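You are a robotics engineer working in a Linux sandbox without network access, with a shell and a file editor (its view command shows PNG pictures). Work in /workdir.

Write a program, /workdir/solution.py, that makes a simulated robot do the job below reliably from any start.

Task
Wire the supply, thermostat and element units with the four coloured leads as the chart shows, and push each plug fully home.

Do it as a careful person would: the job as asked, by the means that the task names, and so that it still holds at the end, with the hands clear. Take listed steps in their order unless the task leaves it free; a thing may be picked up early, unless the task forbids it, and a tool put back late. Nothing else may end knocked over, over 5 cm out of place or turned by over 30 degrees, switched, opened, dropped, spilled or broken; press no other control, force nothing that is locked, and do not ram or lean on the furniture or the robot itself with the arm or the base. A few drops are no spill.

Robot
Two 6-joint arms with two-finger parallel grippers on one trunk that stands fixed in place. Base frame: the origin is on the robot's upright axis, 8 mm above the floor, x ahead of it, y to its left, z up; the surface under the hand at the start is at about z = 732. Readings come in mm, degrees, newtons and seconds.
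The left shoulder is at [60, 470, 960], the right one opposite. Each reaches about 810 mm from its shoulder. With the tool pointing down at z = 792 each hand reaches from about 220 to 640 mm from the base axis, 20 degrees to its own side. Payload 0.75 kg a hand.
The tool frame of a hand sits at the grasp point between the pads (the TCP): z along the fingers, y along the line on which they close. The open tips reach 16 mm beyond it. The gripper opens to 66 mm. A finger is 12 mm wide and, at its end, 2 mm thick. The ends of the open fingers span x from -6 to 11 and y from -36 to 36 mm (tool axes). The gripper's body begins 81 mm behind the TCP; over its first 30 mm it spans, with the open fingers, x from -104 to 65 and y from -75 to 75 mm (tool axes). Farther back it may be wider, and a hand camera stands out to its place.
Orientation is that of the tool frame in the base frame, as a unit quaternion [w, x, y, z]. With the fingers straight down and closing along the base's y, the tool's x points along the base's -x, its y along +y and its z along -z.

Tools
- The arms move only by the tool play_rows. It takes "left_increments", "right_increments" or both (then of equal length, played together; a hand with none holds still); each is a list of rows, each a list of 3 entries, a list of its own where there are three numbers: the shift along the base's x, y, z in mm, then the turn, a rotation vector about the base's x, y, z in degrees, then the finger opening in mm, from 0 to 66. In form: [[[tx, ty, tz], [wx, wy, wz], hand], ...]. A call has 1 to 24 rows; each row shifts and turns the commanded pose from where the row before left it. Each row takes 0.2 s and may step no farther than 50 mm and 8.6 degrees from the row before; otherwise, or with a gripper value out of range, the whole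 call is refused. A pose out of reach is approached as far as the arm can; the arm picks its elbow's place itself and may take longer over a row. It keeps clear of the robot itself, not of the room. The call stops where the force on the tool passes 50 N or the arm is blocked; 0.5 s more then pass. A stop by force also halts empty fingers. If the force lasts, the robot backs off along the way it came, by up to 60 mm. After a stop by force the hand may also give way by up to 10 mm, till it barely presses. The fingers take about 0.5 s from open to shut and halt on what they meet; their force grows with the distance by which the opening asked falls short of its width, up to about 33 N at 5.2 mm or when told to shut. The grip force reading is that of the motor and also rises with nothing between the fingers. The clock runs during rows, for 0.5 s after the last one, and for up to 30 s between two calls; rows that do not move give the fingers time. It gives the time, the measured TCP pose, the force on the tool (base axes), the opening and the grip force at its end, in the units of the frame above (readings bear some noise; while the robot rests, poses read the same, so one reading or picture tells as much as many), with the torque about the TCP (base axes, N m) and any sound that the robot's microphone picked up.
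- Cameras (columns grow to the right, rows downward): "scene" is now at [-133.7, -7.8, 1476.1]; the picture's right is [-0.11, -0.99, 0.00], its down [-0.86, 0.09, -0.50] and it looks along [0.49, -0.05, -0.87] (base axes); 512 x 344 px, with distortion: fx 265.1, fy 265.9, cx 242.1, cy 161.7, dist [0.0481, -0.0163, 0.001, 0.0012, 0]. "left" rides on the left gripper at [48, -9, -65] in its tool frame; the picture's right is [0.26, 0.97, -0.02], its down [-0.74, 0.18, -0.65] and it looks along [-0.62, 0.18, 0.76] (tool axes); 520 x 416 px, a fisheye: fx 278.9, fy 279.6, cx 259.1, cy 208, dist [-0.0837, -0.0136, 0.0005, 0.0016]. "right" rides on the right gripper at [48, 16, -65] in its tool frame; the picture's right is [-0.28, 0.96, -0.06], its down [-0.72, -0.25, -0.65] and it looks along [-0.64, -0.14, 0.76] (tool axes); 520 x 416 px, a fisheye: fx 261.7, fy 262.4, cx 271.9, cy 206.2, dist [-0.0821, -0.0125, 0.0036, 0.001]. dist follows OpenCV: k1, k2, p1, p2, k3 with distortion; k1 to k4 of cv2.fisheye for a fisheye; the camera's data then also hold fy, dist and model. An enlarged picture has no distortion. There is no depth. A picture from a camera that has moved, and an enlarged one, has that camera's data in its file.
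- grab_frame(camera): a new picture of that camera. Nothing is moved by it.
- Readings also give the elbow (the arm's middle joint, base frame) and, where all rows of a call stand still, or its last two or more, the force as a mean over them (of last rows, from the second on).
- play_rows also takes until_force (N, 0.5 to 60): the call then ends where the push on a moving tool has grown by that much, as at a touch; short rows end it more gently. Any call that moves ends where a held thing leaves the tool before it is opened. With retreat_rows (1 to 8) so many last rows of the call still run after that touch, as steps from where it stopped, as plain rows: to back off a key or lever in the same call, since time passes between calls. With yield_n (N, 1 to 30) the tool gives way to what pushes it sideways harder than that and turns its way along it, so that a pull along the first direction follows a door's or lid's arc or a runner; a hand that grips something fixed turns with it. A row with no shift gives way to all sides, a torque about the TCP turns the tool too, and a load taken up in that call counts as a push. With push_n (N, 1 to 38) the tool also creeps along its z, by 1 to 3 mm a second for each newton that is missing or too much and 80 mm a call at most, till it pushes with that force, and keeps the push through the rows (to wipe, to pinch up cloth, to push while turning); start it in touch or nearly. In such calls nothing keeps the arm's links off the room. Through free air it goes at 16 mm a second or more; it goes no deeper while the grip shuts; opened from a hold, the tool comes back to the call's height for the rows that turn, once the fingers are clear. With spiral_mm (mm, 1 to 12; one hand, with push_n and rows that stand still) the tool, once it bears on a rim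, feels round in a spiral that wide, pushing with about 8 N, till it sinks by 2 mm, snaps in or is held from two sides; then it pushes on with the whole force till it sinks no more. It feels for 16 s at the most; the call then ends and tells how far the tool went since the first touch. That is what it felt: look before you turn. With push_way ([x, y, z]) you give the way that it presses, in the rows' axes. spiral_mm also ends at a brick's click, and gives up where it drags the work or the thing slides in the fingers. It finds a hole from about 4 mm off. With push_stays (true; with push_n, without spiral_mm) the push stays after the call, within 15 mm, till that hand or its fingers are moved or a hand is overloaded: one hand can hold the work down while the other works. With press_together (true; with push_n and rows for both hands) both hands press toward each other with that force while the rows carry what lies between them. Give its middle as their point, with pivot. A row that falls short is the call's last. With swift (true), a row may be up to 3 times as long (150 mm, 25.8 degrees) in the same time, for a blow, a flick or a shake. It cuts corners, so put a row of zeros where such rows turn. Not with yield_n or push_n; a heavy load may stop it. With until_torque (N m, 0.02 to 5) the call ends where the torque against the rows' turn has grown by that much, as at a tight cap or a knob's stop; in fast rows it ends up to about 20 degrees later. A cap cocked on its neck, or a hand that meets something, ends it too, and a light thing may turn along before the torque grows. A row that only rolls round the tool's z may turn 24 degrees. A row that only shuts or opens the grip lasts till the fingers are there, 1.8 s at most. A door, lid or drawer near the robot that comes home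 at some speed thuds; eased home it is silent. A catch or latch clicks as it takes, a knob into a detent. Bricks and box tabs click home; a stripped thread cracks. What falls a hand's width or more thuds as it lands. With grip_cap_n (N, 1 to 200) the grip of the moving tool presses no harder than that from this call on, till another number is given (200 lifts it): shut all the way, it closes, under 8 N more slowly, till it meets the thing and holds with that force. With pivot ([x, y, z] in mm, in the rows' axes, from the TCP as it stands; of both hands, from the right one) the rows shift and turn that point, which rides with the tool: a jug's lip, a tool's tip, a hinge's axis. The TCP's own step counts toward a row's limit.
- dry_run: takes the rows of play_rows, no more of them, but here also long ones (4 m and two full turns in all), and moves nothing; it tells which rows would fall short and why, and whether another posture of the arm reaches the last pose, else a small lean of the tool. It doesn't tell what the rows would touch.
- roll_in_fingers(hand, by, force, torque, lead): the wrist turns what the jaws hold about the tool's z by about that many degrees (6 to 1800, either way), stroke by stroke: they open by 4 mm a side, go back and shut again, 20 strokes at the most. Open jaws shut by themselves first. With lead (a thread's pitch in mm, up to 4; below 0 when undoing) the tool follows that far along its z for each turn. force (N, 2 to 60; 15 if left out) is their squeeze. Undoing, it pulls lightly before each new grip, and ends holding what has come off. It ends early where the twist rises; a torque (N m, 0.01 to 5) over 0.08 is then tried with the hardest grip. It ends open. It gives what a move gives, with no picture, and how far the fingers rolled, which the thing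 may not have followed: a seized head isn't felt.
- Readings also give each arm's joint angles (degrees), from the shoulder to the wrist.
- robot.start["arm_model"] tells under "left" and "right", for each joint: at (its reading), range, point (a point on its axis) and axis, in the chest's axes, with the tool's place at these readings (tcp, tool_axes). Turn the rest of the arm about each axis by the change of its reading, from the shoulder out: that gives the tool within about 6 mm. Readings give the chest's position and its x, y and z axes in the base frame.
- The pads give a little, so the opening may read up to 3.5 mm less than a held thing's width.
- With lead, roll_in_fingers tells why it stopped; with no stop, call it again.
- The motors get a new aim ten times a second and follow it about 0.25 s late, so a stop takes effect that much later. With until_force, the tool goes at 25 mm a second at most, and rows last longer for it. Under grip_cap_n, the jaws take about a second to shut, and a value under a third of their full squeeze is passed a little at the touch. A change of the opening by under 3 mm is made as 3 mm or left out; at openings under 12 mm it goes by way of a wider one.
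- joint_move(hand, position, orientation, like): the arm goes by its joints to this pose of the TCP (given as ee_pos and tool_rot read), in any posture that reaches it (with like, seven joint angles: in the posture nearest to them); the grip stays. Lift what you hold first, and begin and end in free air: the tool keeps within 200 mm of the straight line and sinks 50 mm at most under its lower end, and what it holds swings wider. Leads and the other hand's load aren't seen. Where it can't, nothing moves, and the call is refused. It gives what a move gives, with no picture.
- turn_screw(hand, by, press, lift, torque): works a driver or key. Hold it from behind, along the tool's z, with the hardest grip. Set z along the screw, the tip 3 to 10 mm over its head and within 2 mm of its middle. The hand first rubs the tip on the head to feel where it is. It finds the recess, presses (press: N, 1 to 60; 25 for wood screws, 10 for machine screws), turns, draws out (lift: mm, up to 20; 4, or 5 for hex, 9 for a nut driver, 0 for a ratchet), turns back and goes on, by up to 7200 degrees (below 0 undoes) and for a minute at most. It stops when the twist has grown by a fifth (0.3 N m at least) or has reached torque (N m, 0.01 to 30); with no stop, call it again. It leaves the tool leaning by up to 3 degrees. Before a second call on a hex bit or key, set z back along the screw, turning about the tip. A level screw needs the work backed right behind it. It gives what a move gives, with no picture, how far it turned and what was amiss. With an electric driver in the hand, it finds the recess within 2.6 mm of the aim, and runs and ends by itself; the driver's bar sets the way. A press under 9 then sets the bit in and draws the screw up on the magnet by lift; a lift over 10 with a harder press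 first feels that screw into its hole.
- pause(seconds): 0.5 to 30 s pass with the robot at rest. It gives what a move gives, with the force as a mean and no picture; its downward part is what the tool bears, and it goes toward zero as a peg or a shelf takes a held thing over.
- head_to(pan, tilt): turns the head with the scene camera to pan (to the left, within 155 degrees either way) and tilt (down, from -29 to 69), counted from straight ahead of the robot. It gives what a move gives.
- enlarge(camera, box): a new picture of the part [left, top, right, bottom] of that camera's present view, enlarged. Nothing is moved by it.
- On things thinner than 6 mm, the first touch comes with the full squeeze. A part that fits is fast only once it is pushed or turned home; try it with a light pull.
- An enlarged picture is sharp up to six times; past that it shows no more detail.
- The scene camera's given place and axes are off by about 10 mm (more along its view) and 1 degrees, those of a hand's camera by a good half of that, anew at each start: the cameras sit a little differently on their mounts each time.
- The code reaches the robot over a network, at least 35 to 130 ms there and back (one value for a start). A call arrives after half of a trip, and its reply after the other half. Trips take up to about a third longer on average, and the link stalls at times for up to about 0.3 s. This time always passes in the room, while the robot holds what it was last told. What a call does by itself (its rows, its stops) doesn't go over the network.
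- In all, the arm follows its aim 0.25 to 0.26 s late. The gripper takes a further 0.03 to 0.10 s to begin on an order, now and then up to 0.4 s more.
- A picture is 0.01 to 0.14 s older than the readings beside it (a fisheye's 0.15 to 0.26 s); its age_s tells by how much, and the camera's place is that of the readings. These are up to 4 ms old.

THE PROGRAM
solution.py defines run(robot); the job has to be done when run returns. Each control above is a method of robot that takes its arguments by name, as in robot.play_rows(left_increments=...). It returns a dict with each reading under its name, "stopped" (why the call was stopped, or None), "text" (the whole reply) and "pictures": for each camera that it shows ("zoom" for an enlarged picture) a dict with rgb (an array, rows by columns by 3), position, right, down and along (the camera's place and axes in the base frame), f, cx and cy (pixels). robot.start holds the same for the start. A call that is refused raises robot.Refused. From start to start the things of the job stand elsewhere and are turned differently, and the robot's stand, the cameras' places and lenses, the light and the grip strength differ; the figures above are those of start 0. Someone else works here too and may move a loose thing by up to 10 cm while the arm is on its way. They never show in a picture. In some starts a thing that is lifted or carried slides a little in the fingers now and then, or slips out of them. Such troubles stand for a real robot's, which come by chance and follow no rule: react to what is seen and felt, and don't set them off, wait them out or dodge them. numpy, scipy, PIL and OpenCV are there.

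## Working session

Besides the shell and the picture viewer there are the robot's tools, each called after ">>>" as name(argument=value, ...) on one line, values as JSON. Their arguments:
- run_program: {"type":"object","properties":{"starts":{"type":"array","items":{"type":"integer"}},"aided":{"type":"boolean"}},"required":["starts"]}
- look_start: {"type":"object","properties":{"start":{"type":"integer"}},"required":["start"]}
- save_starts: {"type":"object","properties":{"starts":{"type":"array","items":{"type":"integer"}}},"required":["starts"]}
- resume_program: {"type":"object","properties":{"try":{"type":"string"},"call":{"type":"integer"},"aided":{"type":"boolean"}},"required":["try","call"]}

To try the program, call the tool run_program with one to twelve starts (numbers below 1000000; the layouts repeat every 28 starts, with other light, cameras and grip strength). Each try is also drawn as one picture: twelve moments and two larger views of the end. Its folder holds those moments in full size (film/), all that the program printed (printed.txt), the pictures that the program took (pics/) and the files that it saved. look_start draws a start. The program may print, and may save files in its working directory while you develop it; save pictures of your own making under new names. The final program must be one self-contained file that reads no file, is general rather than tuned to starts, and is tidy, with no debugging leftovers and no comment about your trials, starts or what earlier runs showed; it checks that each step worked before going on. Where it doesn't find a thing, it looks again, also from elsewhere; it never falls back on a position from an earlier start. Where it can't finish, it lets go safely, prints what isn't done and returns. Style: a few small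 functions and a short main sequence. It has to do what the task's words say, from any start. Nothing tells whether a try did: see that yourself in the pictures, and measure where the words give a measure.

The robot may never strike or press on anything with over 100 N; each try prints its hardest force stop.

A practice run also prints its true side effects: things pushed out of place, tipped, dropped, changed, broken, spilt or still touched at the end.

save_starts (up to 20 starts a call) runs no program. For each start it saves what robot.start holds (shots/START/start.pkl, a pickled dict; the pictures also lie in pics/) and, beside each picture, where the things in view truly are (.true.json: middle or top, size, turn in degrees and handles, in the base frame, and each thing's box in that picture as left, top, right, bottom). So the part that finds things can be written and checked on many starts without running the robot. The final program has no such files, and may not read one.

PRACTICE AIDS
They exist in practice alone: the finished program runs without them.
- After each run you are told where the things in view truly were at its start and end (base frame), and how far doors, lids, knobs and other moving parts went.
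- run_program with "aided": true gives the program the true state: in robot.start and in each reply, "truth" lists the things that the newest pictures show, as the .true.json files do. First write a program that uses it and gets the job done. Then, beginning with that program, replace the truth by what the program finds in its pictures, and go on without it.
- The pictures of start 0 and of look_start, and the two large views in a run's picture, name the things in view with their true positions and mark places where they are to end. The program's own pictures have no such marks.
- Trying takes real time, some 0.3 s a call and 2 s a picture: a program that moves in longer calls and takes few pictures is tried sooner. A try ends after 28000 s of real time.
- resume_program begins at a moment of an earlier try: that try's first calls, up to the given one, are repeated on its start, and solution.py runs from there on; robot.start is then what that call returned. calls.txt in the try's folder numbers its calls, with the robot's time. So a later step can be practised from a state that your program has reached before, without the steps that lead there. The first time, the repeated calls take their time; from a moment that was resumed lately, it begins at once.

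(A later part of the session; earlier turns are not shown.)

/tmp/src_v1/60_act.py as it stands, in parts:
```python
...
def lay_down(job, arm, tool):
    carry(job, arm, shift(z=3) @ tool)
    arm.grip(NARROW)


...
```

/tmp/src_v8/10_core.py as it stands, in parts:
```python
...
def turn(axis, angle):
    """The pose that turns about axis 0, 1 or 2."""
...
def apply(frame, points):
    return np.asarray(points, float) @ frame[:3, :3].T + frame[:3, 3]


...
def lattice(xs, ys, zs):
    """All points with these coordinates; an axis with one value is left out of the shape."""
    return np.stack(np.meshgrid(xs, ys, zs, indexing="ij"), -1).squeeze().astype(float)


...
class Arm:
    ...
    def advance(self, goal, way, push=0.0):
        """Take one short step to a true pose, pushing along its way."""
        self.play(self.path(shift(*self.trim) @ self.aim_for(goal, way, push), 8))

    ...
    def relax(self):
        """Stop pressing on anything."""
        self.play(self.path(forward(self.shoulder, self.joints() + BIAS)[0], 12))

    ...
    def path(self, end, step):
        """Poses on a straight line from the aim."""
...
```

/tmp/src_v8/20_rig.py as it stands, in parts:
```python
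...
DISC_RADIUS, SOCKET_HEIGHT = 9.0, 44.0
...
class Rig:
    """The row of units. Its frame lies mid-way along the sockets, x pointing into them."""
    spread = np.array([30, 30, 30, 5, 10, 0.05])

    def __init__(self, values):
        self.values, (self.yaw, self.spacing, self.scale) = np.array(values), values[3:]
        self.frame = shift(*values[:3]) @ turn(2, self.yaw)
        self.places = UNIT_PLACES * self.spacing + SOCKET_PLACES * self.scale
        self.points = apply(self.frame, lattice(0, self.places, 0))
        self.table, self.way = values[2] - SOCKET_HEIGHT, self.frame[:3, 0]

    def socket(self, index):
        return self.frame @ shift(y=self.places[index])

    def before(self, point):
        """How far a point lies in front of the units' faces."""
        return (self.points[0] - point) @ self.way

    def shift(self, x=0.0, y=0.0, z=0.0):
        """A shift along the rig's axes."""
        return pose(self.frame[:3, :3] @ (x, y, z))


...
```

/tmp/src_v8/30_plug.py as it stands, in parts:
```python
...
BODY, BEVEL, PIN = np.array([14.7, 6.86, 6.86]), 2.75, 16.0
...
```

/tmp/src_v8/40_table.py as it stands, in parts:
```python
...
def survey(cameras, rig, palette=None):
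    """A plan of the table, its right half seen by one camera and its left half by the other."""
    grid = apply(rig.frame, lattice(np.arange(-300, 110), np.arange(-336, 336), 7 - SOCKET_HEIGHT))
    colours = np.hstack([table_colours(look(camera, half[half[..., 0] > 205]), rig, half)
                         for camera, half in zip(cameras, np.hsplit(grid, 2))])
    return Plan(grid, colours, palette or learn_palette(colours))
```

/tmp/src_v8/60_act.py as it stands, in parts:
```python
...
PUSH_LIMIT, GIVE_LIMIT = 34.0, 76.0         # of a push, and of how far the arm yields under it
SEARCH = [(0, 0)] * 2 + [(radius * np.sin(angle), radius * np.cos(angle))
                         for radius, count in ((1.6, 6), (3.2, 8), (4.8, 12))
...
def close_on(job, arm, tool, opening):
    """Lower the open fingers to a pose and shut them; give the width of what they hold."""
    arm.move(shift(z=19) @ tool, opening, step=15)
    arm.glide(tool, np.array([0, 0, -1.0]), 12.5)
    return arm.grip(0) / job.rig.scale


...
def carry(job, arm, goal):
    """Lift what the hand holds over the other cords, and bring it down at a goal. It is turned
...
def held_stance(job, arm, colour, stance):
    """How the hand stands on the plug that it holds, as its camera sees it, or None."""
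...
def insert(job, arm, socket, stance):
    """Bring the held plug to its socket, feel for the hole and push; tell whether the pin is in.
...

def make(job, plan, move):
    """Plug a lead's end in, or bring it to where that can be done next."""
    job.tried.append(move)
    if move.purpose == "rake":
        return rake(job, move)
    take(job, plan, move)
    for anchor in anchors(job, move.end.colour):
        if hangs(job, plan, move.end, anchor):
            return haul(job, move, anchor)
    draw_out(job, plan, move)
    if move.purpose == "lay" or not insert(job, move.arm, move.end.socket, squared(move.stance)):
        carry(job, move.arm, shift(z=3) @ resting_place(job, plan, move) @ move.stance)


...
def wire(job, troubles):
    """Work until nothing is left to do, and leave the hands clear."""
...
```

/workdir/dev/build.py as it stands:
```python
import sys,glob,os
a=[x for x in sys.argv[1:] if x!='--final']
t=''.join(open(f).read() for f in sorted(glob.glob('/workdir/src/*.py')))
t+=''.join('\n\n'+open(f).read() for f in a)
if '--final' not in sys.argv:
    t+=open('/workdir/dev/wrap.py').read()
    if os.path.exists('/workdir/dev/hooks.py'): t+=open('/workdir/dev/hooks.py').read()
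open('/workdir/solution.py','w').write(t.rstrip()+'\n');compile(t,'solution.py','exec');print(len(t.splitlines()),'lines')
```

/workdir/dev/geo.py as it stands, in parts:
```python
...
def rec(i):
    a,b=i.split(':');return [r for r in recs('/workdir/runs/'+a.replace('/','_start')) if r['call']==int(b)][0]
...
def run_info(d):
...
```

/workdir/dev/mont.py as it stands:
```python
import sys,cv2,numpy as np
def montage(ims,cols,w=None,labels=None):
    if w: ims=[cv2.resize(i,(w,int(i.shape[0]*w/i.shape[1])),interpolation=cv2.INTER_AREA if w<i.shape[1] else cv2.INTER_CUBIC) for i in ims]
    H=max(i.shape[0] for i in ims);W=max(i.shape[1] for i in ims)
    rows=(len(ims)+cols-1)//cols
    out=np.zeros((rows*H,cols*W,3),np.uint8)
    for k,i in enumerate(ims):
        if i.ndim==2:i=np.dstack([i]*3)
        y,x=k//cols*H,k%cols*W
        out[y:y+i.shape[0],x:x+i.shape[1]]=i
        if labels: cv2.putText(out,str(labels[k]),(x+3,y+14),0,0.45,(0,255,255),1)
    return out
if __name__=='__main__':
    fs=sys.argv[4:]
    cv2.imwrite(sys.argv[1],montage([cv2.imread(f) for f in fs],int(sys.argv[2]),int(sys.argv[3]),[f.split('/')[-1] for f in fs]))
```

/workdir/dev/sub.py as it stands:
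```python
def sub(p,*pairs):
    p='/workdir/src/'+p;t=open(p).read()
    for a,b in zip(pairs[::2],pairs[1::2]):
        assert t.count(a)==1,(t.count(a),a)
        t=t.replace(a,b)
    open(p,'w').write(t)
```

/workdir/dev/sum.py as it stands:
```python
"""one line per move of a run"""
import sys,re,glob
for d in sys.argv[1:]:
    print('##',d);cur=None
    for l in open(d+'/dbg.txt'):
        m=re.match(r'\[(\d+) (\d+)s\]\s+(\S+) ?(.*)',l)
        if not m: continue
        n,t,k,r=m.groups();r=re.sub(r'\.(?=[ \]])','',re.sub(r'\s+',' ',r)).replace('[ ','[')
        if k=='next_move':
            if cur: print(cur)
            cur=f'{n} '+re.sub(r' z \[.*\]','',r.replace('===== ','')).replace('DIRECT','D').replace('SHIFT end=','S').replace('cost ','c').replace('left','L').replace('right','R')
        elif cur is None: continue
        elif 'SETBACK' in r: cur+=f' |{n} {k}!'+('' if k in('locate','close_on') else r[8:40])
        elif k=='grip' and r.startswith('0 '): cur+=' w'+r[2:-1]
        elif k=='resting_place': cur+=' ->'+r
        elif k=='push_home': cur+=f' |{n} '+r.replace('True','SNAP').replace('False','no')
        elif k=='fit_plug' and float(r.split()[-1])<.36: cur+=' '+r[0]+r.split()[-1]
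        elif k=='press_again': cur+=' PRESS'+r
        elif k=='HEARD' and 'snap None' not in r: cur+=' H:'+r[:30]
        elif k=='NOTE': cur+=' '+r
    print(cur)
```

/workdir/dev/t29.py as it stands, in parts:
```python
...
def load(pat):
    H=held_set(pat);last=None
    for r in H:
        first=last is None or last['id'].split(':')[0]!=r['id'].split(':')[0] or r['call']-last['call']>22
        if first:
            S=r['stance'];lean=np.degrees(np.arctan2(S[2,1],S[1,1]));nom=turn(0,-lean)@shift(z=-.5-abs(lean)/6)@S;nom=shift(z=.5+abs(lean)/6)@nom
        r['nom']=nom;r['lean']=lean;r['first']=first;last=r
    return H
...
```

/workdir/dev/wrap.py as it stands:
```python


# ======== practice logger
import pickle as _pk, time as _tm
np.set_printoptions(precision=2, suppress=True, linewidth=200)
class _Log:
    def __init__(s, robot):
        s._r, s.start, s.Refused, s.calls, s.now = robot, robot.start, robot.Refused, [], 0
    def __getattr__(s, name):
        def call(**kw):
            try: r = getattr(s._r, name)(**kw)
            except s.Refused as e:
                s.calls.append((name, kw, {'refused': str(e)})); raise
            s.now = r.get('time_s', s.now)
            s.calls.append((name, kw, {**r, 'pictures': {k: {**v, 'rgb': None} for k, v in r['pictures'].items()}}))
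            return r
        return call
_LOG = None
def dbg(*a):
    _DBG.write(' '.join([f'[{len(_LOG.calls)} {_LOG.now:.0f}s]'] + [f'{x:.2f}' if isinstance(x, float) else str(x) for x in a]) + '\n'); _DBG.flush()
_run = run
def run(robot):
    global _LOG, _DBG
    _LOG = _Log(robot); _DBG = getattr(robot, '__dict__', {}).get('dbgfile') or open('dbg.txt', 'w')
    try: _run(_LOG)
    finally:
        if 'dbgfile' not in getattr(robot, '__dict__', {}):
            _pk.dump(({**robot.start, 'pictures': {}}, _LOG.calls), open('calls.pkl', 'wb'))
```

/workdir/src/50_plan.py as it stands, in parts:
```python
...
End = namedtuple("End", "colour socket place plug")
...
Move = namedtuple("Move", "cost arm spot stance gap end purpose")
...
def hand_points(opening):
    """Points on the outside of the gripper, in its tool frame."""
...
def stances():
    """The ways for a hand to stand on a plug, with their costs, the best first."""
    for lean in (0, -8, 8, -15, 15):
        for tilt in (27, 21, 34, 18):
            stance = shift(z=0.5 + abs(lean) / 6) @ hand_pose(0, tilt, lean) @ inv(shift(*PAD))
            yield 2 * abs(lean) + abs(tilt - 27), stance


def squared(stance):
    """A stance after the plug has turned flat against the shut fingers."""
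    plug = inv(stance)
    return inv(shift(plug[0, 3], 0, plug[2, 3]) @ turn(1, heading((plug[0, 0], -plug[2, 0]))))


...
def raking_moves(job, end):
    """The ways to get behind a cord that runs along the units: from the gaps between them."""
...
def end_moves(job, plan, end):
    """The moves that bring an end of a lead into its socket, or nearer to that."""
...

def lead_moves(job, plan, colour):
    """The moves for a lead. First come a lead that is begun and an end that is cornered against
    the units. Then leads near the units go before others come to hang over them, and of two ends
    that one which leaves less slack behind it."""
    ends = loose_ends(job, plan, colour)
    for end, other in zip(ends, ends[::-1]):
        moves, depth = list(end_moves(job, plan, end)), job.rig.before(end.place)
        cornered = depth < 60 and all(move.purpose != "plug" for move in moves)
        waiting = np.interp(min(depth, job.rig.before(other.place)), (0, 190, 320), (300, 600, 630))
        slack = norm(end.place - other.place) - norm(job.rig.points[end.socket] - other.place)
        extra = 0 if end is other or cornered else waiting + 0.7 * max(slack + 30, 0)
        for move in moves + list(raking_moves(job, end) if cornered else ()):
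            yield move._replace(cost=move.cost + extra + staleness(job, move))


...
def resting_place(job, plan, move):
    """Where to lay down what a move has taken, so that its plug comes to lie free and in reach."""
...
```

View /workdir/view/m.png

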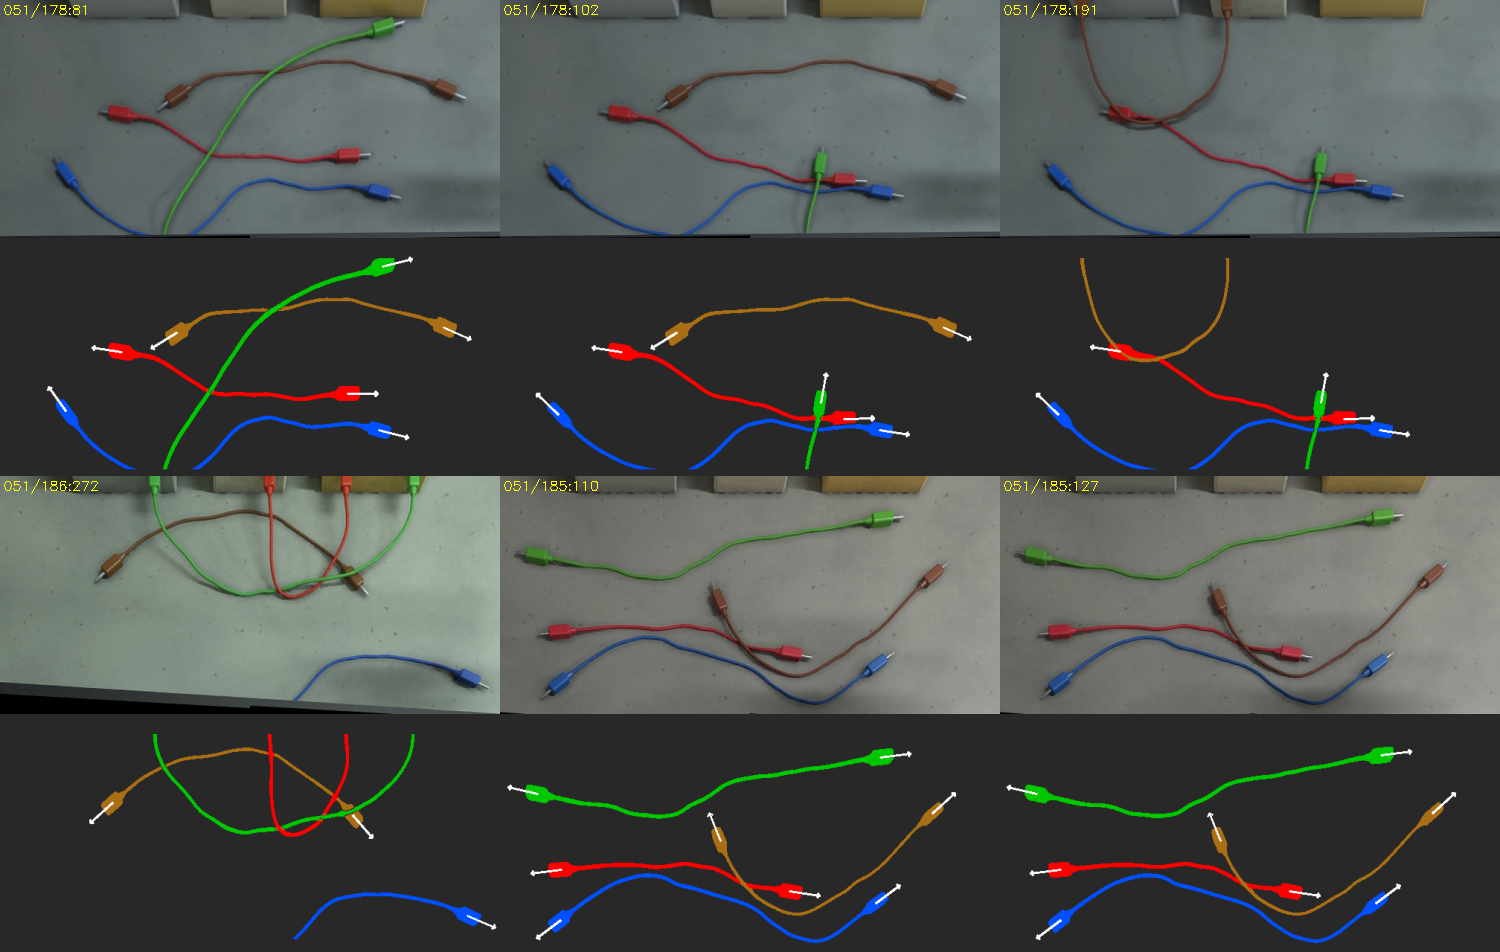

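```bash
cd /workdir && cat > dev/t52.py <<'E'
"""why direct moves ended in a lay-down or a slip"""
import re,glob
n=0
for d in sorted(glob.glob('runs/03[79]_start*')+glob.glob('runs/04[12]_start*')+glob.glob('runs/05?_start*')):
    t=open(d+'/dbg.txt').read()
    for b in re.split(r'(?=\[\d+ \d+s\] next_move)',t)[1:]:
        if 'DIRECT' not in b.split('\n')[0]: continue
        n+=1
        if 'resting_place' in b or 'slipped' in b:
            L=[l for l in b.split('\n') if 'adv' not in l];k=[i for i,l in enumerate(L) if 'resting_place' in l or 'slipped' in l][0]
            print(d[5:],L[0][:48],'|',b.count('push_home'),'|',re.sub(' +',' ',L[k-1]),'SLIP' if 'slipped' in b else '')
print(n)
E
python3 dev/t52.py; python3 - <<'E'
import sys;sys.path.insert(0,'/workdir/dev')
from geo import *
c,t,tool=run_info('/workdir/runs/051_start185');r=rec('051/185:113');rig=Rig(r['rig']);print(rig.values)
for k in (119,120,121):
    T=tool(k,'right');P=apply(inv(rig.frame)@T,hand_points(23));i=np.argsort(norm(P-np.clip(P,(0,-238,-50),(110,238,54)),axis=1))[:3]
    print(k,(inv(rig.frame)@T)[:3,3],P[i],hand_points(23)[i],c[k-1][2]['right_ft_force'],c[k-1][2]['right_moment'],P[:,2].min())
print(c[120][1],c[120][2]['text'])
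E
```

```text
037_start30 [187 190s] next_move ===== brown 0 left DIRECT [ | 0 | [202 209s] fit_plug left [-1.94 1.12 1.48 1.16 26.03 0.82] 0.41 
037_start30 [214 223s] next_move ===== brown 0 left DIRECT [ | 0 | [230 242s] fit_plug left [-2.43 1.07 1.57 1.11 26.14 0.91] 0.40 
037_start30 [242 256s] next_move ===== brown 0 left DIRECT [ | 0 | [257 275s] fit_plug left [-2.2 1.16 0.19 1. 27.26 1.12] 0.41 
037_start31 [208 227s] next_move ===== red 4 left DIRECT [36 | 0 | [224 252s] fit_plug left [ 1.52 -0.76 -3.76 0.16 -24.11 1.19] 0.47 
037_start32 [272 274s] next_move ===== blue 6 right DIRECT [ | 0 | [288 300s] fit_plug right [ -1.4 -0.08 0.4 0.24 -11.81 -0.42] 0.42 
037_start35 [123 121s] next_move ===== brown 3 left DIRECT [ | 1 | [153 154s] fit_plug left [-0.93 1.69 0.87 0.89 0.84 0.15] 0.43 
037_start35 [164 172s] next_move ===== brown 3 left DIRECT [ | 17 | [419 400s] push_home False [-18.25 -5.61 -4.96] 
037_start35 [432 418s] next_move ===== brown 3 left DIRECT [ | 17 | [686 643s] push_home False [-18.15 -5.62 -4.76] 
037_start35 [788 754s] next_move ===== green 2 left DIRECT [ | 17 | [1042 976s] push_home False [-17.93 -4.3 -4.64] 
037_start35 [1057 994s] next_move ===== green 2 left DIRECT  | 2 | [1100 1038s] fit_plug left [-0.56 1.57 0.87 0.68 -0.19 -0.11] 0.40 
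037_start35 [1377 1314s] next_move ===== blue 1 left DIRECT  | 17 | [1632 1535s] push_home False [-16.2 -3.55 -5.13] 
041_start57 [574 655s] next_move ===== blue 1 left DIRECT [3 | 4 | [650 732s] fit_plug left [-0.46 0.09 0.06 0.47 0.64 -0.33] 0.51 
042_start104 [85 80s] next_move ===== brown 0 left DIRECT [47 | 1 | [116 115s] fit_plug left [ -0.98 -0.2 -2.15 0.65 -17.67 0.81] 0.49 
050_start140 [417 429s] next_move ===== brown 3 left DIRECT [ | 1 | [447 464s] fit_plug left [-6.53 0.48 2.75 -0.19 -1.37 0.22] 0.36 
050_start140 [1250 1342s] next_move ===== brown 3 left DIRECT | 0 | [1275 1370s] fit_plug left [ -2.42 0.62 4.83 -0.83 -17.17 0.18] 0.43 
050_start156 [404 427s] next_move ===== blue 1 left DIRECT [2 | 0 | [420 452s] fit_plug left [ 1.59 0.05 0.7 0.71 -13.38 -0.05] 0.52 
051_start186 [272 303s] next_move ===== blue 6 right DIRECT [ | 0 | [288 329s] fit_plug right [ -1.31 -0.3 -0.94 -0.12 -20.71 -1.22] 0.51 
521
[539.33 -78.81 788.95   2.95 165.15   0.95]
119 [ -40.99 -175.84  -17.6 ] [[   9.69 -130.45   62.43]
 [   9.85 -146.44   68.22]
 [ -14.22 -133.13   55.67]] [[ 15.  75. -72.]
 [ -2.  75. -72.]
 [ 15.  50. -72.]] [2.9, 2.8, 3.4] [-0.11, 0.19, -0.13] -39.28046443906965
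120 [ -41.55 -176.35  -21.04] [[   9.15 -130.97   58.99]
 [   9.31 -146.96   64.77]
 [ -14.77 -133.65   52.24]] [[ 15.  75. -72.]
 [ -2.  75. -72.]
 [ 15.  50. -72.]] [2.5, 1.5, 3.5] [-0.16, 0.2, -0.13] -42.71759937030543
121 [ -41.18 -175.95  -20.71] [[   8.89 -129.99   59.38]
 [   9.12 -145.96   65.21]
 [ -14.99 -132.85   52.53]] [[ 15.  75. -72.]
 [ -2.  75. -72.]
 [ 15.  50. -72.]] [-2.3, -1.3, 1.0] [0.19, -0.11, 0.15] -42.43232170926488
{'right_increments': [[[0.0, 0.0, 0.0], [0.0, 0.0, 0.0], 0.0], [[0.0, 0.0, 0.0], [0.0, 0.0, 0.0], 0.0]]} time_s: 144.7
left_ee_pos: [277.9, 330.8, 990.4]
left_tool_rot: [0.028, 0.005, 1.0, 0.002]
left_ft_force: [-0.3, 0.4, -0.4]
left_mean force: [6.84, -5.57, 0.95]
left_moment: [-0.11, 0.03, 0.01]
left_width: 40.0
left_gripper_force: 0.1
left_joint angles: [34.0, -19.0, 0.0, 123.1, -2.0, 73.3, 34.0]
left_elbow: [26.0, 493.2, 1263.0]
right_ee_pos: [503.0, -270.9, 765.6]
right_tool_rot: [0.21, 0.684, 0.698, -0.029]
right_ft_force: [-2.3, -1.3, 1.0]
right_mean force: [1.85, 1.74, 6.37]
right_moment: [0.19, -0.11, 0.15]
right_width: 13.6
right_gripper_force: 32.6
right_joint angles: [34.0, 42.2, 0.0, 88.4, -31.5, 52.2, 143.0]
right_elbow: [264.0, -333.1, 1141.9]
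right joints allow a turn about the tool's z of: [30.0, -310.0]
chest position: [-0.1, -0.0, 960.1]
chest axes: [[1.0, 0.0, 0.0001], [0.0, 1.0, 0.0], [-0.0001, 0.0, 1.0]]
head pan, tilt: [0.1, 50.0]
stops so far: 1, the hardest at 50 N
stopped in row 1 (right hand): the force on the tool passed its limit at 50 N (the readings are from after the stop); the commanded pose is now the measured one
```

```bash
cd /workdir && grep -n "SOCKET_HEIGHT\|rig.table" src/*.py | cut -c1-150; cat dev/resume.py; cat dev/resume2.py; grep -ln "SOCKET_HEIGHT" dev/*.py
```

```text
src/20_rig.py:9:DISC_RADIUS, SOCKET_HEIGHT = 9.0, 44.0
src/20_rig.py:23:        self.table, self.way = values[2] - SOCKET_HEIGHT, self.frame[:3, 0]
src/40_table.py:87:    grid = apply(rig.frame, lattice(np.arange(-300, 110), np.arange(-336, 336), 7 - SOCKET_HEIGHT))
src/50_plan.py:118:        spot = job.rig.frame @ shift(9, job.rig.places[socket:socket + 2].mean(), 7 - SOCKET_HEIGHT)
src/50_plan.py:212:        place = job.rig.frame @ shift(x, y, 7 - SOCKET_HEIGHT)
src/60_act.py:13:    return shift(z=job.rig.table + height - tool[2, 3]) @ tool
src/60_act.py:54:    height = max(job.rig.table + 5, spot[2, 3] - 15) if move.gap else job.rig.table + 7
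src/60_act.py:251:    height, depth = tool[2, 3] - job.rig.table, job.rig.before(tool[:3, 3])
"""python3 dev/resume.py RUNDIR CALL [exp.py]: builds solution.py that goes on from the last round's start <= CALL"""
import sys,pickle,os
S=pickle.load(open(sys.argv[1]+'/states.pkl','rb'));k=max(c for c in S if c<=int(sys.argv[2]))
open('/tmp/res.py','w').write(f'''_S = {S[k]!r}
def _init(self, head, arms):
    self.head, self.arms, self.rig, self.wiring, self.palette = head, arms, Rig(np.array(_S['rig'])), _S['wiring'], _S['palette']
    self.filled, self.home, self.tried = set(_S['filled']), set(_S['home']), []
    head.errors = np.array(_S['head']); self.pressed = []
    for a, (e, aim, o, sh) in zip(arms, _S['arms']): a.errors = np.array(e)
Job.__init__ = _init
_ainit = Arm.__init__
def _arm(self, robot, name):
    e, aim, o, sh = _S['arms'][name == 'right']
    robot.start.setdefault('arm_model', {{}}).setdefault(name, dict(point=[0, np.subtract(sh, robot.start['chest position'])]))
    _ainit(self, robot, name); self.aim = np.array(aim)
Arm.__init__ = _arm
''')
os.system('python3 dev/build.py /tmp/res.py '+' '.join(sys.argv[3:]));print('resume at call',k)
"""python3 dev/resume2.py RUNDIR CALL exp.py..: solution.py that resumes at exactly CALL and calls experiment(job)"""
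from geo import *
import os
d,call=sys.argv[1],int(sys.argv[2]);S=pickle.load(open(d+'/states.pkl','rb'));k=max(c for c in S if c<=call);s=S[k]
st,c=pickle.load(open(d+'/calls.pkl','rb'));arms=[]
for n,(e,aim,o,sh) in zip(('left','right'),s['arms']):
    aim=np.array(aim)
    for name,kw,r in c[k:call]:
        for t,w,o in kw.get(n+'_increments',[]): aim=pose(aim[:3,3]+t,(nudge(np.r_[0,0,0,w])@aim)[:3,:3])
    arms.append((e,aim.tolist(),o,sh))
s['arms']=arms
open('/tmp/res.py','w').write(f'''_S = {s!r}
def run(robot):
    job = Job.__new__(Job); job.arms = []
    for name, (e, aim, o, sh) in zip(('left', 'right'), _S['arms']):
        robot.start.setdefault('arm_model', {{}}).setdefault(name, dict(point=[0, np.subtract(sh, robot.start['chest position'])]))
        a = Arm(robot, name); a.aim, a.errors, a.opening = np.array(aim), np.array(e), o; job.arms.append(a)
    job.head, job.rig, job.wiring, job.palette = Head(robot), Rig(np.array(_S['rig'])), _S['wiring'], _S['palette']
    job.filled, job.home, job.tried, job.pressed = set(_S['filled']), set(_S['home']), [], []
    job.head.errors = np.array(_S['head'])
    experiment(job)
''')
os.system('python3 dev/build.py /tmp/res.py '+' '.join(sys.argv[3:]))
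dev/t36.py
```

```bash
cd /workdir && python3 - <<'E'
import sys;sys.path.insert(0,'dev')
from sub import sub
sub('20_rig.py','DISC_RADIUS, SOCKET_HEIGHT = 9.0, 44.0','DISC_RADIUS, SOCKET_HEIGHT = 9.0, 45.0',
'''    """The row of units. Its frame lies mid-way along the sockets, x pointing into them."""
''','''    """The row of units. Its frame lies mid-way along the sockets, x pointing into them; its foot
    lies under that, as high as the axis of a plug on the table."""
''',
'''        self.table, self.way = values[2] - SOCKET_HEIGHT, self.frame[:3, 0]
''','''        self.table, self.way = values[2] - SOCKET_HEIGHT * self.scale, self.frame[:3, 0]
        self.foot = self.frame @ shift(z=(BODY[2] - SOCKET_HEIGHT) * self.scale)
''')
sub('40_table.py','apply(rig.frame, lattice(np.arange(-300, 110), np.arange(-336, 336), 7 - SOCKET_HEIGHT))','apply(rig.foot, lattice(np.arange(-300, 110), np.arange(-336, 336), 0))')
sub('50_plan.py','job.rig.frame @ shift(9, job.rig.places[socket:socket + 2].mean(), 7 - SOCKET_HEIGHT)','job.rig.foot @ shift(9, job.rig.places[socket:socket + 2].mean())',
'job.rig.frame @ shift(x, y, 7 - SOCKET_HEIGHT)','job.rig.foot @ shift(x, y)')
sub('60_act.py','else job.rig.table + 7','else job.rig.foot[2, 3]')
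E
for d in runs/051_start* runs/050_start*; do echo $d $(grep -o "calibrate \[[^]]*\]" $d/dbg.txt); done
```

```text
runs/051_start105 calibrate [489.43 -34.63 777.39 -5.01 165.18 0.95]
runs/051_start140 calibrate [511.47 62.25 776.18 3.5 165.08 0.99]
runs/051_start141 calibrate [488.11 -50.49 782.27 -2.21 164.92 0.93]
runs/051_start178 calibrate [512.13 74.28 782.58 -0.66 164.85 0.99]
runs/051_start179 calibrate [508.4 27.25 779.31 5.15 164.97 0.96]
runs/051_start181 calibrate [509.86 -3.59 786.38 0.43 165.02 0.94]
runs/051_start185 calibrate [539.33 -78.81 788.95 2.95 165.15 0.95]
runs/051_start186 calibrate [497.03 24.42 775.84 3.45 165.17 0.96]
runs/051_start188 calibrate [522.74 11.57 784.63 -1.52 165.2 0.99]
runs/051_start190 calibrate [532.64 28.61 793.4 -3.19 164.86 0.99]
runs/051_start195 calibrate [523.27 -28.62 772.03 -5.97 164.78 0.97]
runs/051_start83 calibrate [524.2 -29.53 771.3 -5.98 165. 0.97]
runs/050_start115 calibrate [491.07 10.03 789.13 -6.02 164.95 0.97]
runs/050_start117 calibrate [488.86 -1.89 776.69 0.04 165.27 0.97]
runs/050_start130 calibrate [496.97 24.68 775.54 3.26 165.01 0.96]
runs/050_start140 calibrate [511.41 62.98 775.86 3.61 165.21 0.99]
runs/050_start141 calibrate [487.66 -50.99 782.38 -2.23 165.02 0.94]
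runs/050_start145 calibrate [488.82 -1.51 776.36 0.06 165.01 0.97]
runs/050_start151 calibrate [508.63 27.02 780.5 5.22 164.97 0.96]
runs/050_start154 calibrate [497.27 -9.42 769.72 3.69 164.77 0.93]
runs/050_start156 calibrate [496.17 -54.65 777.73 -7.25 165.24 0.95]
runs/050_start158 calibrate [497.61 25.4 775.33 3.45 165.24 0.96]
runs/050_start159 calibrate [531.43 -40.07 776.78 2.02 165.23 0.94]
runs/050_start164 calibrate [511.93 43.46 785.45 -3.28 165.13 0.94]
```

```bash
cd /workdir && python3 - <<'E'
import sys;sys.path.insert(0,'dev')
from sub import sub
sub('20_rig.py','9.0, 45.0','9.0, 44.6')
sub('50_plan.py','''def lead_moves(job, plan, colour):''','''def guarded(job, plan, moves, other):
    """A lead whose other end does not show may hang over the table's edge, and would slide off if
    it were given slack. So that end is fetched before this one is laid elsewhere."""
    return [*end_moves(job, plan, other),
            *(move._replace(cost=move.cost + 200 * (move.purpose != "plug")) for move in moves)]


def lead_moves(job, plan, colour):''',
'''        for move in moves + list(raking_moves(job, end) if cornered else ()):
''','''        moves += raking_moves(job, end) if cornered else ()
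        if other.plug is None and end.plug is not None:
            moves = guarded(job, plan, moves, other)
        for move in moves:
''')
sub('60_act.py','''def make(job, plan, move):''','''def lay_down(job, plan, move):
    """Bring what the hand holds to rest on the table. A plug that could not be put in is pressed
    flat there, as it may have tipped in the fingers."""
    tool = resting_place(job, plan, move) @ move.stance
    carry(job, move.arm, shift(z=3) @ tool)
    if move.purpose == "plug":
        for push in (8, 16, 22):
            move.arm.advance(tool, DOWN, push)
        move.arm.relax()


def make(job, plan, move):''',
'''    if move.purpose == "lay" or not insert(job, move.arm, move.end.socket, squared(move.stance)):
        carry(job, move.arm, shift(z=3) @ resting_place(job, plan, move) @ move.stance)
''','''    if move.purpose == "lay":
        return lay_down(job, plan, move)
    for _ in range(2):
        if insert(job, move.arm, move.end.socket, squared(move.stance)):
            break
        lay_down(job, plan, move)
''','np.array([0, 0, -1.0]), 12.5','DOWN, 12.5',
'''SEARCH = [''','''DOWN = np.array([0, 0, -1.0])
SEARCH = [''')
E
python3 dev/t45.py 051/178:81 | grep green
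cat > /tmp/e.py <<'E'
class Head(Head):
    def __init__(self, robot):
        self.robot, self.name, self.errors = robot, "scene", np.zeros(6)
        self.lens = robot.grab_frame(camera="scene")["pictures"]["scene"]
def experiment(job):
    arm = job.arms[1]; stance = [s for c, s in stances()][8]
    spot = shift(263, -283, 739) @ turn(2, -110)
    move = Move(0, arm, spot, stance, 0, End('blue', 6, spot[:3, 3], spot), 'plug')
    dbg('stance', stance[:3, 2])
    plan = survey([job.head] * 2, job.rig, job.palette)
    held_stance(job, arm, 'blue', squared(stance))
    lay_down(job, plan, move)
    print(insert(job, arm, 6, squared(stance)))
    wire(job, (Setback,))
    print(job.home)
E
python3 - <<'E'
import sys;sys.path.insert(0,'/workdir/dev')
from geo import *
for i,(c,s) in enumerate(stances()): print(i,c,s[:3,2])
E
```

```text
  green 2 {'layT': 173}  []
  green 7 {'layT': 408, 'rake': 598} [84.0, 87.0, 41.2, 43.7] []
0 0 [ 0.45  0.   -0.89]
1 6 [ 0.36  0.   -0.93]
2 7 [ 0.56  0.   -0.83]
3 9 [ 0.31  0.   -0.95]
4 16 [ 0.45 -0.12 -0.88]
5 22 [ 0.36 -0.13 -0.92]
6 23 [ 0.56 -0.12 -0.82]
7 25 [ 0.31 -0.13 -0.94]
8 16 [ 0.45  0.12 -0.88]
9 22 [ 0.36  0.13 -0.92]
10 23 [ 0.56  0.12 -0.82]
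11 25 [ 0.31  0.13 -0.94]
12 30 [ 0.45 -0.23 -0.86]
13 36 [ 0.36 -0.24 -0.9 ]
14 37 [ 0.56 -0.21 -0.8 ]
15 39 [ 0.31 -0.25 -0.92]
16 30 [ 0.45  0.23 -0.86]
17 36 [ 0.36  0.24 -0.9 ]
18 37 [ 0.56  0.21 -0.8 ]
19 39 [ 0.31  0.25 -0.92]
```

```bash
cd /workdir && sed -i 's/stances()\]\[8\]/stances()][4]/' /tmp/e.py && cp /tmp/e.py dev/e20.py && python3 dev/resume2.py runs/051_start186 287 dev/e20.py
```

```text
1473 lines
```

>>> resume_program(try="051_start186", call=287)

```text
start 186: the program ran to its end; ended at 630 s after 262 calls; force stops 0; side effects: none; picture: runs/052_start186/film.png
truly, at the start (base frame, mm): blue lead middle [236.0, -62.0, 739.0]; blue plug middle [195.0, 167.0, 743.0], turned 86.0 degrees; blue plug middle [259.0, -288.0, 743.0], turned -33.0 degrees; red lead middle [346.0, 46.0, 741.0]; red plug middle [344.0, 207.0, 743.0], turned -171.0 degrees; red plug middle [294.0, -105.0, 743.0], turned -109.0 degrees; green lead middle [307.0, 50.0, 739.0]; green plug middle [252.0, 289.0, 743.0], turned 1.0 degrees; green plug middle [362.0, -189.0, 743.0], turned 116.0 degrees; brown lead middle [444.0, 44.0, 739.0]; brown plug middle [377.0, 211.0, 743.0], turned -90.0 degrees; brown plug middle [381.0, -124.0, 743.0], turned -79.0 degrees; wiring chart middle [740.0, 29.0, 860.0], turned -85.0 degrees
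truly, at the end (base frame, mm): blue lead middle [462.0, 48.0, 784.0]; blue plug middle [479.0, 192.0, 779.0], turned 94.0 degrees; blue plug middle [500.0, -137.0, 779.0], turned 96.0 degrees; red lead middle [405.0, -46.0, 761.0]; red plug middle [491.0, 4.0, 779.0], turned -85.0 degrees; red plug middle [497.0, -94.0, 779.0], turned 111.0 degrees; green lead middle [396.0, -22.0, 758.0]; green plug middle [482.0, 149.0, 779.0], turned 70.0 degrees; green plug middle [503.0, -180.0, 779.0], turned 147.0 degrees; brown lead middle [385.0, 136.0, 759.0]; brown plug middle [476.0, 235.0, 779.0], turned -50.0 degrees; brown plug middle [487.0, 52.0, 780.0], turned 86.0 degrees
True
{0, 1, 2, 3, 4, 5, 6, 7}
```

```bash
cd /workdir && head -24 runs/052_start186/dbg.txt; python3 dev/sum.py runs/052_start186
```

```text
[3 0s] stance [ 0.45 -0.12 -0.88]
[6 0s] fit_plug right [ -1.08  -0.42  -0.97  -0.28 -20.97  -1.2 ] 0.51
[6 0s] resting_place [ 312. -227.  740.  -87.]
[10 338s] carry 12.2 [-2.98 -1.62 16.2 ]
[11 339s]    adv 8 [ 0.11 -0.37  8.69 -0.72 -0.07  0.35] [-11.2 -11.5  31.8] 
[12 340s]    adv 16 [ 0.56 -1.65  5.76 -0.77  0.25  0.21] [-6.3 -7.2 37.8] 
[13 341s]    adv 22 [ 0.52 -3.25  1.38 -0.91  0.47  0.37] [-4.5 -8.3 32.7] 
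[18 351s] carry 12.2 [0.81 1.51 4.23]
[19 351s] fit_plug right [ 0.22 -0.8   1.75  0.22 -0.7  -0.31] 0.52
[21 353s]    adv 0.00 [-0.91 -0.42 -0.32 -0.13  0.34 -0.09] [-8.  -7.8  4.8] 
[22 354s]    adv 0.00 [ 0.73  1.06 -0.65  0.21  0.24 -0.14] [-8.9 -7.2  3.5] 
[23 354s]    adv 0.00 [ 0.68  0.5  -0.56  0.19  0.23 -0.16] [-8.  -7.1  2.5] 
[24 355s]    adv 0.00 [-0.31  0.32  0.13  0.25  0.22 -0.04] [-9.2 -7.5  2.6] 
[25 356s]    adv 0.00 [-0.36  0.66  0.13  0.26  0.21 -0.17] [-8.9 -8.5  3.1] 
[26 357s]    adv 0.00 [ 0.72 -0.3   0.03  0.12  0.19 -0.22] [-10.   -8.    2.7] 
[27 358s]    adv 0.00 [-0.15  0.73 -0.07  0.08  0.18 -0.13] [-9.  -8.8  3.3] 
[28 358s]    adv 0.00 [ 0.29 -0.42  0.49  0.06  0.16 -0.15] [-9.5 -9.   2.3] 
[29 359s]    adv 0.00 [-0.5   0.7   0.4   0.04  0.15 -0.17] [-10.   -8.    3.5] 
[30 360s]    adv 0.00 [-1.17  0.08  0.09 -0.    0.24 -0.55] [-12.5 -10.    4.9] 
[31 361s]    adv 2.50 [-1.12  0.05  0.19  0.01  0.47 -0.33] [-7.6 -4.   5.2] 
[32 362s]    adv 5.00 [-1.3  -0.16 -0.03  0.08  0.25 -0.07] [-13.7  -9.3   2.7] 
[33 362s]    adv 7.50 [ 1.35  0.4  -0.06  0.49  0.53 -0.32] [-8.3 -1.7  2.4] 
[34 363s]    adv 7.50 [-0.94  0.32 -0.11  0.49  0.51 -0.33] [-17.3  -8.7   5.4] 
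[35 364s]    adv 10.00 [ 1.27  0.83 -0.1   0.34  0.58 -1.29] [-10.6  -1.2   3.4] 
## runs/052_start186
50 blue 1 R S38? [256 -164 740 -177] c187 w1.1 s0.33 s0.33
78 blue 1 L D [291 -125 740 -110] c0 w12.2 |115 SNAP [-0.81 -0.03 0.2 ] s0.32 s0.33
125 brown 0 L S0 [387 201 740 135] c646 w12.2 ->[343 256 740 93] s0.33 s0.33
148 brown 0 L D [341 257 740 95] c504 w12.2 |184 SNAP [-1.21 0.04 -0.05] s0.33 s0.34
194 brown 3 L S158 [359 77 740 -90] c238 w2.2 ->[302 273 740 -76] s0.33 s0.33
218 brown 3 L D [332 122 740 -60] c6 w12.2 |254 SNAP [-0.42 -0.45 -0.57] s0.25 s0.34 s0.33
```

```bash
cd /workdir; python3 dev/build.py; df -h . | tail -1
```

```text
1444 lines
/dev/vda        252G  7.7G   74G  10% /
```

>>> save_starts(starts=[2000,2001,2002,2003,2004,2005,2006,2007,2008,2009,2010,2011,2012,2013,2014,2015,2016,2017,2018,2019])

```text
shots/2000: start.pkl, pics/000_scene.true.json, pics/000_right.true.json, pics/000_left.true.json
shots/2001: start.pkl, pics/000_scene.true.json, pics/000_right.true.json, pics/000_left.true.json
shots/2002: start.pkl, pics/000_scene.true.json, pics/000_right.true.json, pics/000_left.true.json
shots/2003: start.pkl, pics/000_scene.true.json, pics/000_right.true.json, pics/000_left.true.json
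shots/2004: start.pkl, pics/000_scene.true.json, pics/000_right.true.json, pics/000_left.true.json
shots/2005: start.pkl, pics/000_scene.true.json, pics/000_right.true.json, pics/000_left.true.json
shots/2006: start.pkl, pics/000_scene.true.json, pics/000_right.true.json, pics/000_left.true.json
shots/2007: start.pkl, pics/000_scene.true.json, pics/000_right.true.json, pics/000_left.true.json
shots/2008: start.pkl, pics/000_scene.true.json, pics/000_right.true.json, pics/000_left.true.json
shots/2009: start.pkl, pics/000_scene.true.json, pics/000_right.true.json, pics/000_left.true.json
shots/2010: start.pkl, pics/000_scene.true.json, pics/000_right.true.json, pics/000_left.true.json
shots/2011: start.pkl, pics/000_scene.true.json, pics/000_right.true.json, pics/000_left.true.json
shots/2012: start.pkl, pics/000_scene.true.json, pics/000_right.true.json, pics/000_left.true.json
shots/2013: start.pkl, pics/000_scene.true.json, pics/000_right.true.json, pics/000_left.true.json
shots/2014: start.pkl, pics/000_scene.true.json, pics/000_right.true.json, pics/000_left.true.json
shots/2015: start.pkl, pics/000_scene.true.json, pics/000_right.true.json, pics/000_left.true.json
shots/2016: start.pkl, pics/000_scene.true.json, pics/000_right.true.json, pics/000_left.true.json
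shots/2017: start.pkl, pics/000_scene.true.json, pics/000_right.true.json, pics/000_left.true.json
shots/2018: start.pkl, pics/000_scene.true.json, pics/000_right.true.json, pics/000_left.true.json
shots/2019: start.pkl, pics/000_scene.true.json, pics/000_right.true.json, pics/000_left.true.json
```

```bash
cd /workdir; ls shots/2000 shots/2000/pics; cat shots/2000/pics/*scene*.true.json | head -c 1500
```

```text
shots/2000:
pics
start.pkl

shots/2000/pics:
000_left.json
000_left.png
000_left.true.json
000_right.json
000_right.png
000_right.true.json
000_scene.json
000_scene.png
000_scene.true.json
{"time_s": 0.0, "things": [{"name": "blue lead", "centre": [315.0, -99.0, 750.0], "corners": [[283.0, 110.0, 754.0], [319.0, -305.0, 754.0], [319.0, -305.0, 754.0], [283.0, 110.0, 754.0]], "top_z": 754.0, "box": [207, 163, 322, 190]}, {"name": "blue plug", "centre": [285.0, 138.0, 754.0], "size": [14.0, 14.0, 44.0], "yaw": -49.0, "tilt": 90, "foot_top_z": [747.0, 761.0], "box": [191, 187, 207, 192]}, {"name": "blue plug", "centre": [306.0, -329.0, 754.0], "size": [14.0, 14.0, 44.0], "yaw": -56.0, "tilt": 90, "foot_top_z": [747.0, 761.0], "box": [322, 164, 337, 171]}, {"name": "red lead", "centre": [312.0, -65.0, 752.0], "corners": [[283.0, -200.0, 754.0], [283.0, -200.0, 754.0], [332.0, 71.0, 754.0], [332.0, 71.0, 754.0]], "top_z": 754.0, "box": [218, 174, 295, 178]}, {"name": "red plug", "centre": [336.0, 99.0, 754.0], "size": [14.0, 14.0, 44.0], "yaw": 71.0, "tilt": 90, "foot_top_z": [747.0, 761.0], "box": [203, 173, 218, 178]}, {"name": "red plug", "centre": [276.0, -227.0, 754.0], "size": [14.0, 14.0, 44.0], "yaw": -137.0, "tilt": 90, "foot_top_z": [747.0, 761.0], "box": [295, 176, 311, 181]}, {"name": "green lead", "centre": [354.0, -56.0, 750.0], "corners": [[374.0, 156.0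, 754.0], [349.0, -271.0, 754.0], [349.0, -271.0, 754.0], [374.0, 156.0, 754.0]], "top_z": 754.0, "box": [193, 160, 311, 174]}, {"name": "green plug", "centre": [384.0, 182.0, 754.0], "size": [14.0, 14.0, 44.0], "yaw": -52.0, "tilt": 90, "foot_top_z": [747.0, 761.0], "box": [180, 165, 194, 171]}, {"name
```

```bash
cd /workdir; cat > dev/t53.py <<'E'
"""true start places of plugs in saved starts"""
import json,glob,sys,numpy as np
for d in sorted(glob.glob('shots/*'),key=lambda d:(int(d[6:])%28,int(d[6:]))):
    s=int(d[6:]);P={}
    for f in glob.glob(d+'/pics/*.true.json'):
        for t in json.load(open(f))['things']:
            if t['name'].endswith('plug'): P[tuple(t['centre'])]=t['name'][:2]
    z=np.median([p[2] for p in P])
    print(s%28,s,len(P),' '.join(f"{n}{p[0]:.0f},{p[1]:.0f}"+(f"!z{p[2]-z:.0f}" if abs(p[2]-z)>4 else '') for p,n in sorted(P.items(),key=lambda x:(x[1],-x[0][1]))))
E
python3 dev/t53.py
```

```text
0 0 8 bl251,347 bl244,-112 br395,98 br537,-220 gr358,275 gr290,-189 re435,353 re477,29
0 2016 8 bl251,347 bl243,-114 br394,100 br537,-220 gr359,277 gr290,-189 re435,354 re476,28
1 1 8 bl219,131 bl248,-327 br448,37 br362,-343 gr475,238 gr433,-222 re300,169 re329,-132
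1 2017 8 bl219,132 bl247,-328 br448,37 br362,-343 gr475,239 gr430,-224 re300,169 re331,-133
2 2 8 bl294,231 bl249,-212 br476,88 br397,-267 gr421,291 gr297,-178 re317,166 re288,-143
2 2018 8 bl291,230 bl242,-235 br474,90 br398,-275 gr420,289 gr296,-181 re312,193 re287,-135
3 3 8 bl301,282 bl250,-164 br443,168 br385,-171 gr363,234 gr304,-209 re407,291 re428,-40
3 2019 8 bl301,277 bl251,-164 br443,165 br385,-169 gr364,219 gr306,-206 re407,291 re428,-40
4 4 8 bl271,209 bl291,-257 br468,246 br484,-128 gr350,234 gr496,-235 re361,72 re337,-211
5 5 8 bl298,271 bl237,-194 br445,186 br308,-167 gr339,216 gr263,-271 re361,296 re244,-6
6 6 8 bl318,274 bl250,-196 br399,254 br461,-130 gr517,221 gr329,-201 re363,192 re333,-134
7 7 8 bl235,248 bl234,-223 br447,173 br420,-201 gr292,161 gr391,-277 re246,210 re286,-110
8 8 8 bl262,190 bl257,-273 br379,82 br449,-252 gr328,281 gr406,-181 re364,92 re322,-231
9 9 8 bl280,266 bl478,-159 br472,167 br404,-210 gr401,277 gr329,-183 re251,220 re280,-90
10 10 8 bl305,322 bl270,-103 br396,187 br405,-155 gr229,236 gr504,-123 re384,256 re330,-58
11 11 8 bl192,217 bl318,-216 br315,296 br415,-60 gr354,259 gr507,-166 re317,149 re275,-129
12 12 8 bl286,138 bl306,-330 br408,170 br432,-210 gr384,187 gr351,-298 re336,100 re277,-226
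12 2000 8 bl285,138 bl306,-329 br407,169 br432,-209 gr384,182 gr351,-299 re336,99 re276,-227
13 13 8 bl232,198 bl233,-233 br401,118 br483,-242 gr358,297 gr369,-193 re504,189 re395,-92
13 2001 8 bl232,199 bl233,-234 br401,121 br493,-250 gr358,297 gr369,-193 re504,190 re398,-95
14 14 8 bl260,237 bl252,-227 br399,256 br404,-116 gr375,155 gr501,-264 re299,163 re268,-151
14 2002 8 bl260,239 bl258,-239 br406,270 br404,-116 gr345,193 gr505,-265 re297,165 re272,-158
15 15 8 bl229,279 bl204,-173 br456,180 br436,-147 gr443,285 gr416,-193 re320,250 re317,-55
15 2003 8 bl226,281 bl203,-174 br447,180 br433,-146 gr441,291 gr416,-193 re320,251 re317,-59
16 16 8 bl288,257 bl221,-176 br475,109 br436,-278 gr377,193 gr412,-264 re340,179 re331,-152
16 2004 8 bl289,260 bl217,-181 br474,108 br436,-280 gr368,207 gr419,-271 re348,178 re332,-153
17 17 8 bl262,165 bl319,-254 br511,13 br438,-346 gr437,205 gr506,-269 re335,168 re318,-157
17 2005 8 bl266,178 bl307,-280 br508,17 br444,-363 gr437,207 gr506,-269 re334,169 re319,-157
18 18 8 bl194,169 bl261,-289 br378,211 br381,-124 gr252,289 gr362,-189 re348,214 re293,-103
18 2006 8 bl198,160 bl263,-295 br378,211 br382,-124 gr252,289 gr362,-190 re335,184 re293,-106
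19 19 8 bl333,207 bl300,-225 br420,227 br403,-132 gr516,225 gr447,-254 re363,194 re359,-49
19 2007 8 bl333,207 bl300,-225 br420,231 br405,-130 gr517,230 gr447,-248 re363,194 re359,-49
20 20 8 bl282,212 bl260,-254 br463,160 br448,-221 gr339,213 gr369,-233 re442,249 re426,-52
20 2008 8 bl282,211 bl260,-254 br462,160 br448,-223 gr339,213 gr369,-233 re438,252 re427,-52
21 21 8 bl277,151 bl183,-313 br378,199 br361,-188 gr480,193 gr431,-290 re410,21 re270,-265
21 2009 8 bl277,150 bl185,-319 br378,200 br361,-188 gr480,193 gr430,-289 re410,20 re269,-267
22 22 8 bl331,256 bl285,-200 br440,124 br382,-170 gr419,293 gr423,-173 re343,210 re288,-94
22 2010 8 bl331,252 bl285,-200 br441,123 br381,-170 gr419,293 gr421,-168 re343,210 re289,-91
23 23 8 bl280,264 bl290,-156 br498,250 br442,-64 gr442,324 gr398,-138 re415,169 re486,-132
23 2011 8 bl276,270 bl290,-156 br491,273 br445,-88 gr442,346 gr398,-137 re412,173 re491,-140
24 24 8 bl291,346 bl289,-99 br528,315 br432,-59 gr322,281 gr330,-143 re432,322 re308,35
24 2012 8 bl292,356 bl291,-101 br527,315 br429,-62 gr323,281 gr331,-152 re432,325 re308,36
25 25 8 bl319,196 bl321,-249 br469,108 br352,-222 gr449,209 gr371,-257 re306,-2 re284,-333
25 2013 8 bl318,196 bl321,-248 br469,104 br352,-222 gr449,209 gr371,-256 re306,-2 re284,-333
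26 26 8 bl303,298 bl291,-193 br472,90 br361,-268 gr323,214 gr397,-242 re242,246 re251,-69
26 2014 8 bl303,298 bl291,-193 br473,87 br363,-270 gr323,215 gr390,-252 re242,246 re251,-70
27 27 8 bl386,263 bl317,-198 br481,123 br380,-215 gr539,224 gr441,-220 re524,242 re463,-35
27 2015 8 bl386,262 bl319,-195 br481,124 br380,-214 gr538,224 gr441,-219 re524,242 re462,-35
```

```bash
cd /workdir && awk 'length>100' src/*.py; python3 dev/build.py; rm -rf /tmp/src_v9; cp -r src /tmp/src_v9
```

```text
1444 lines
```

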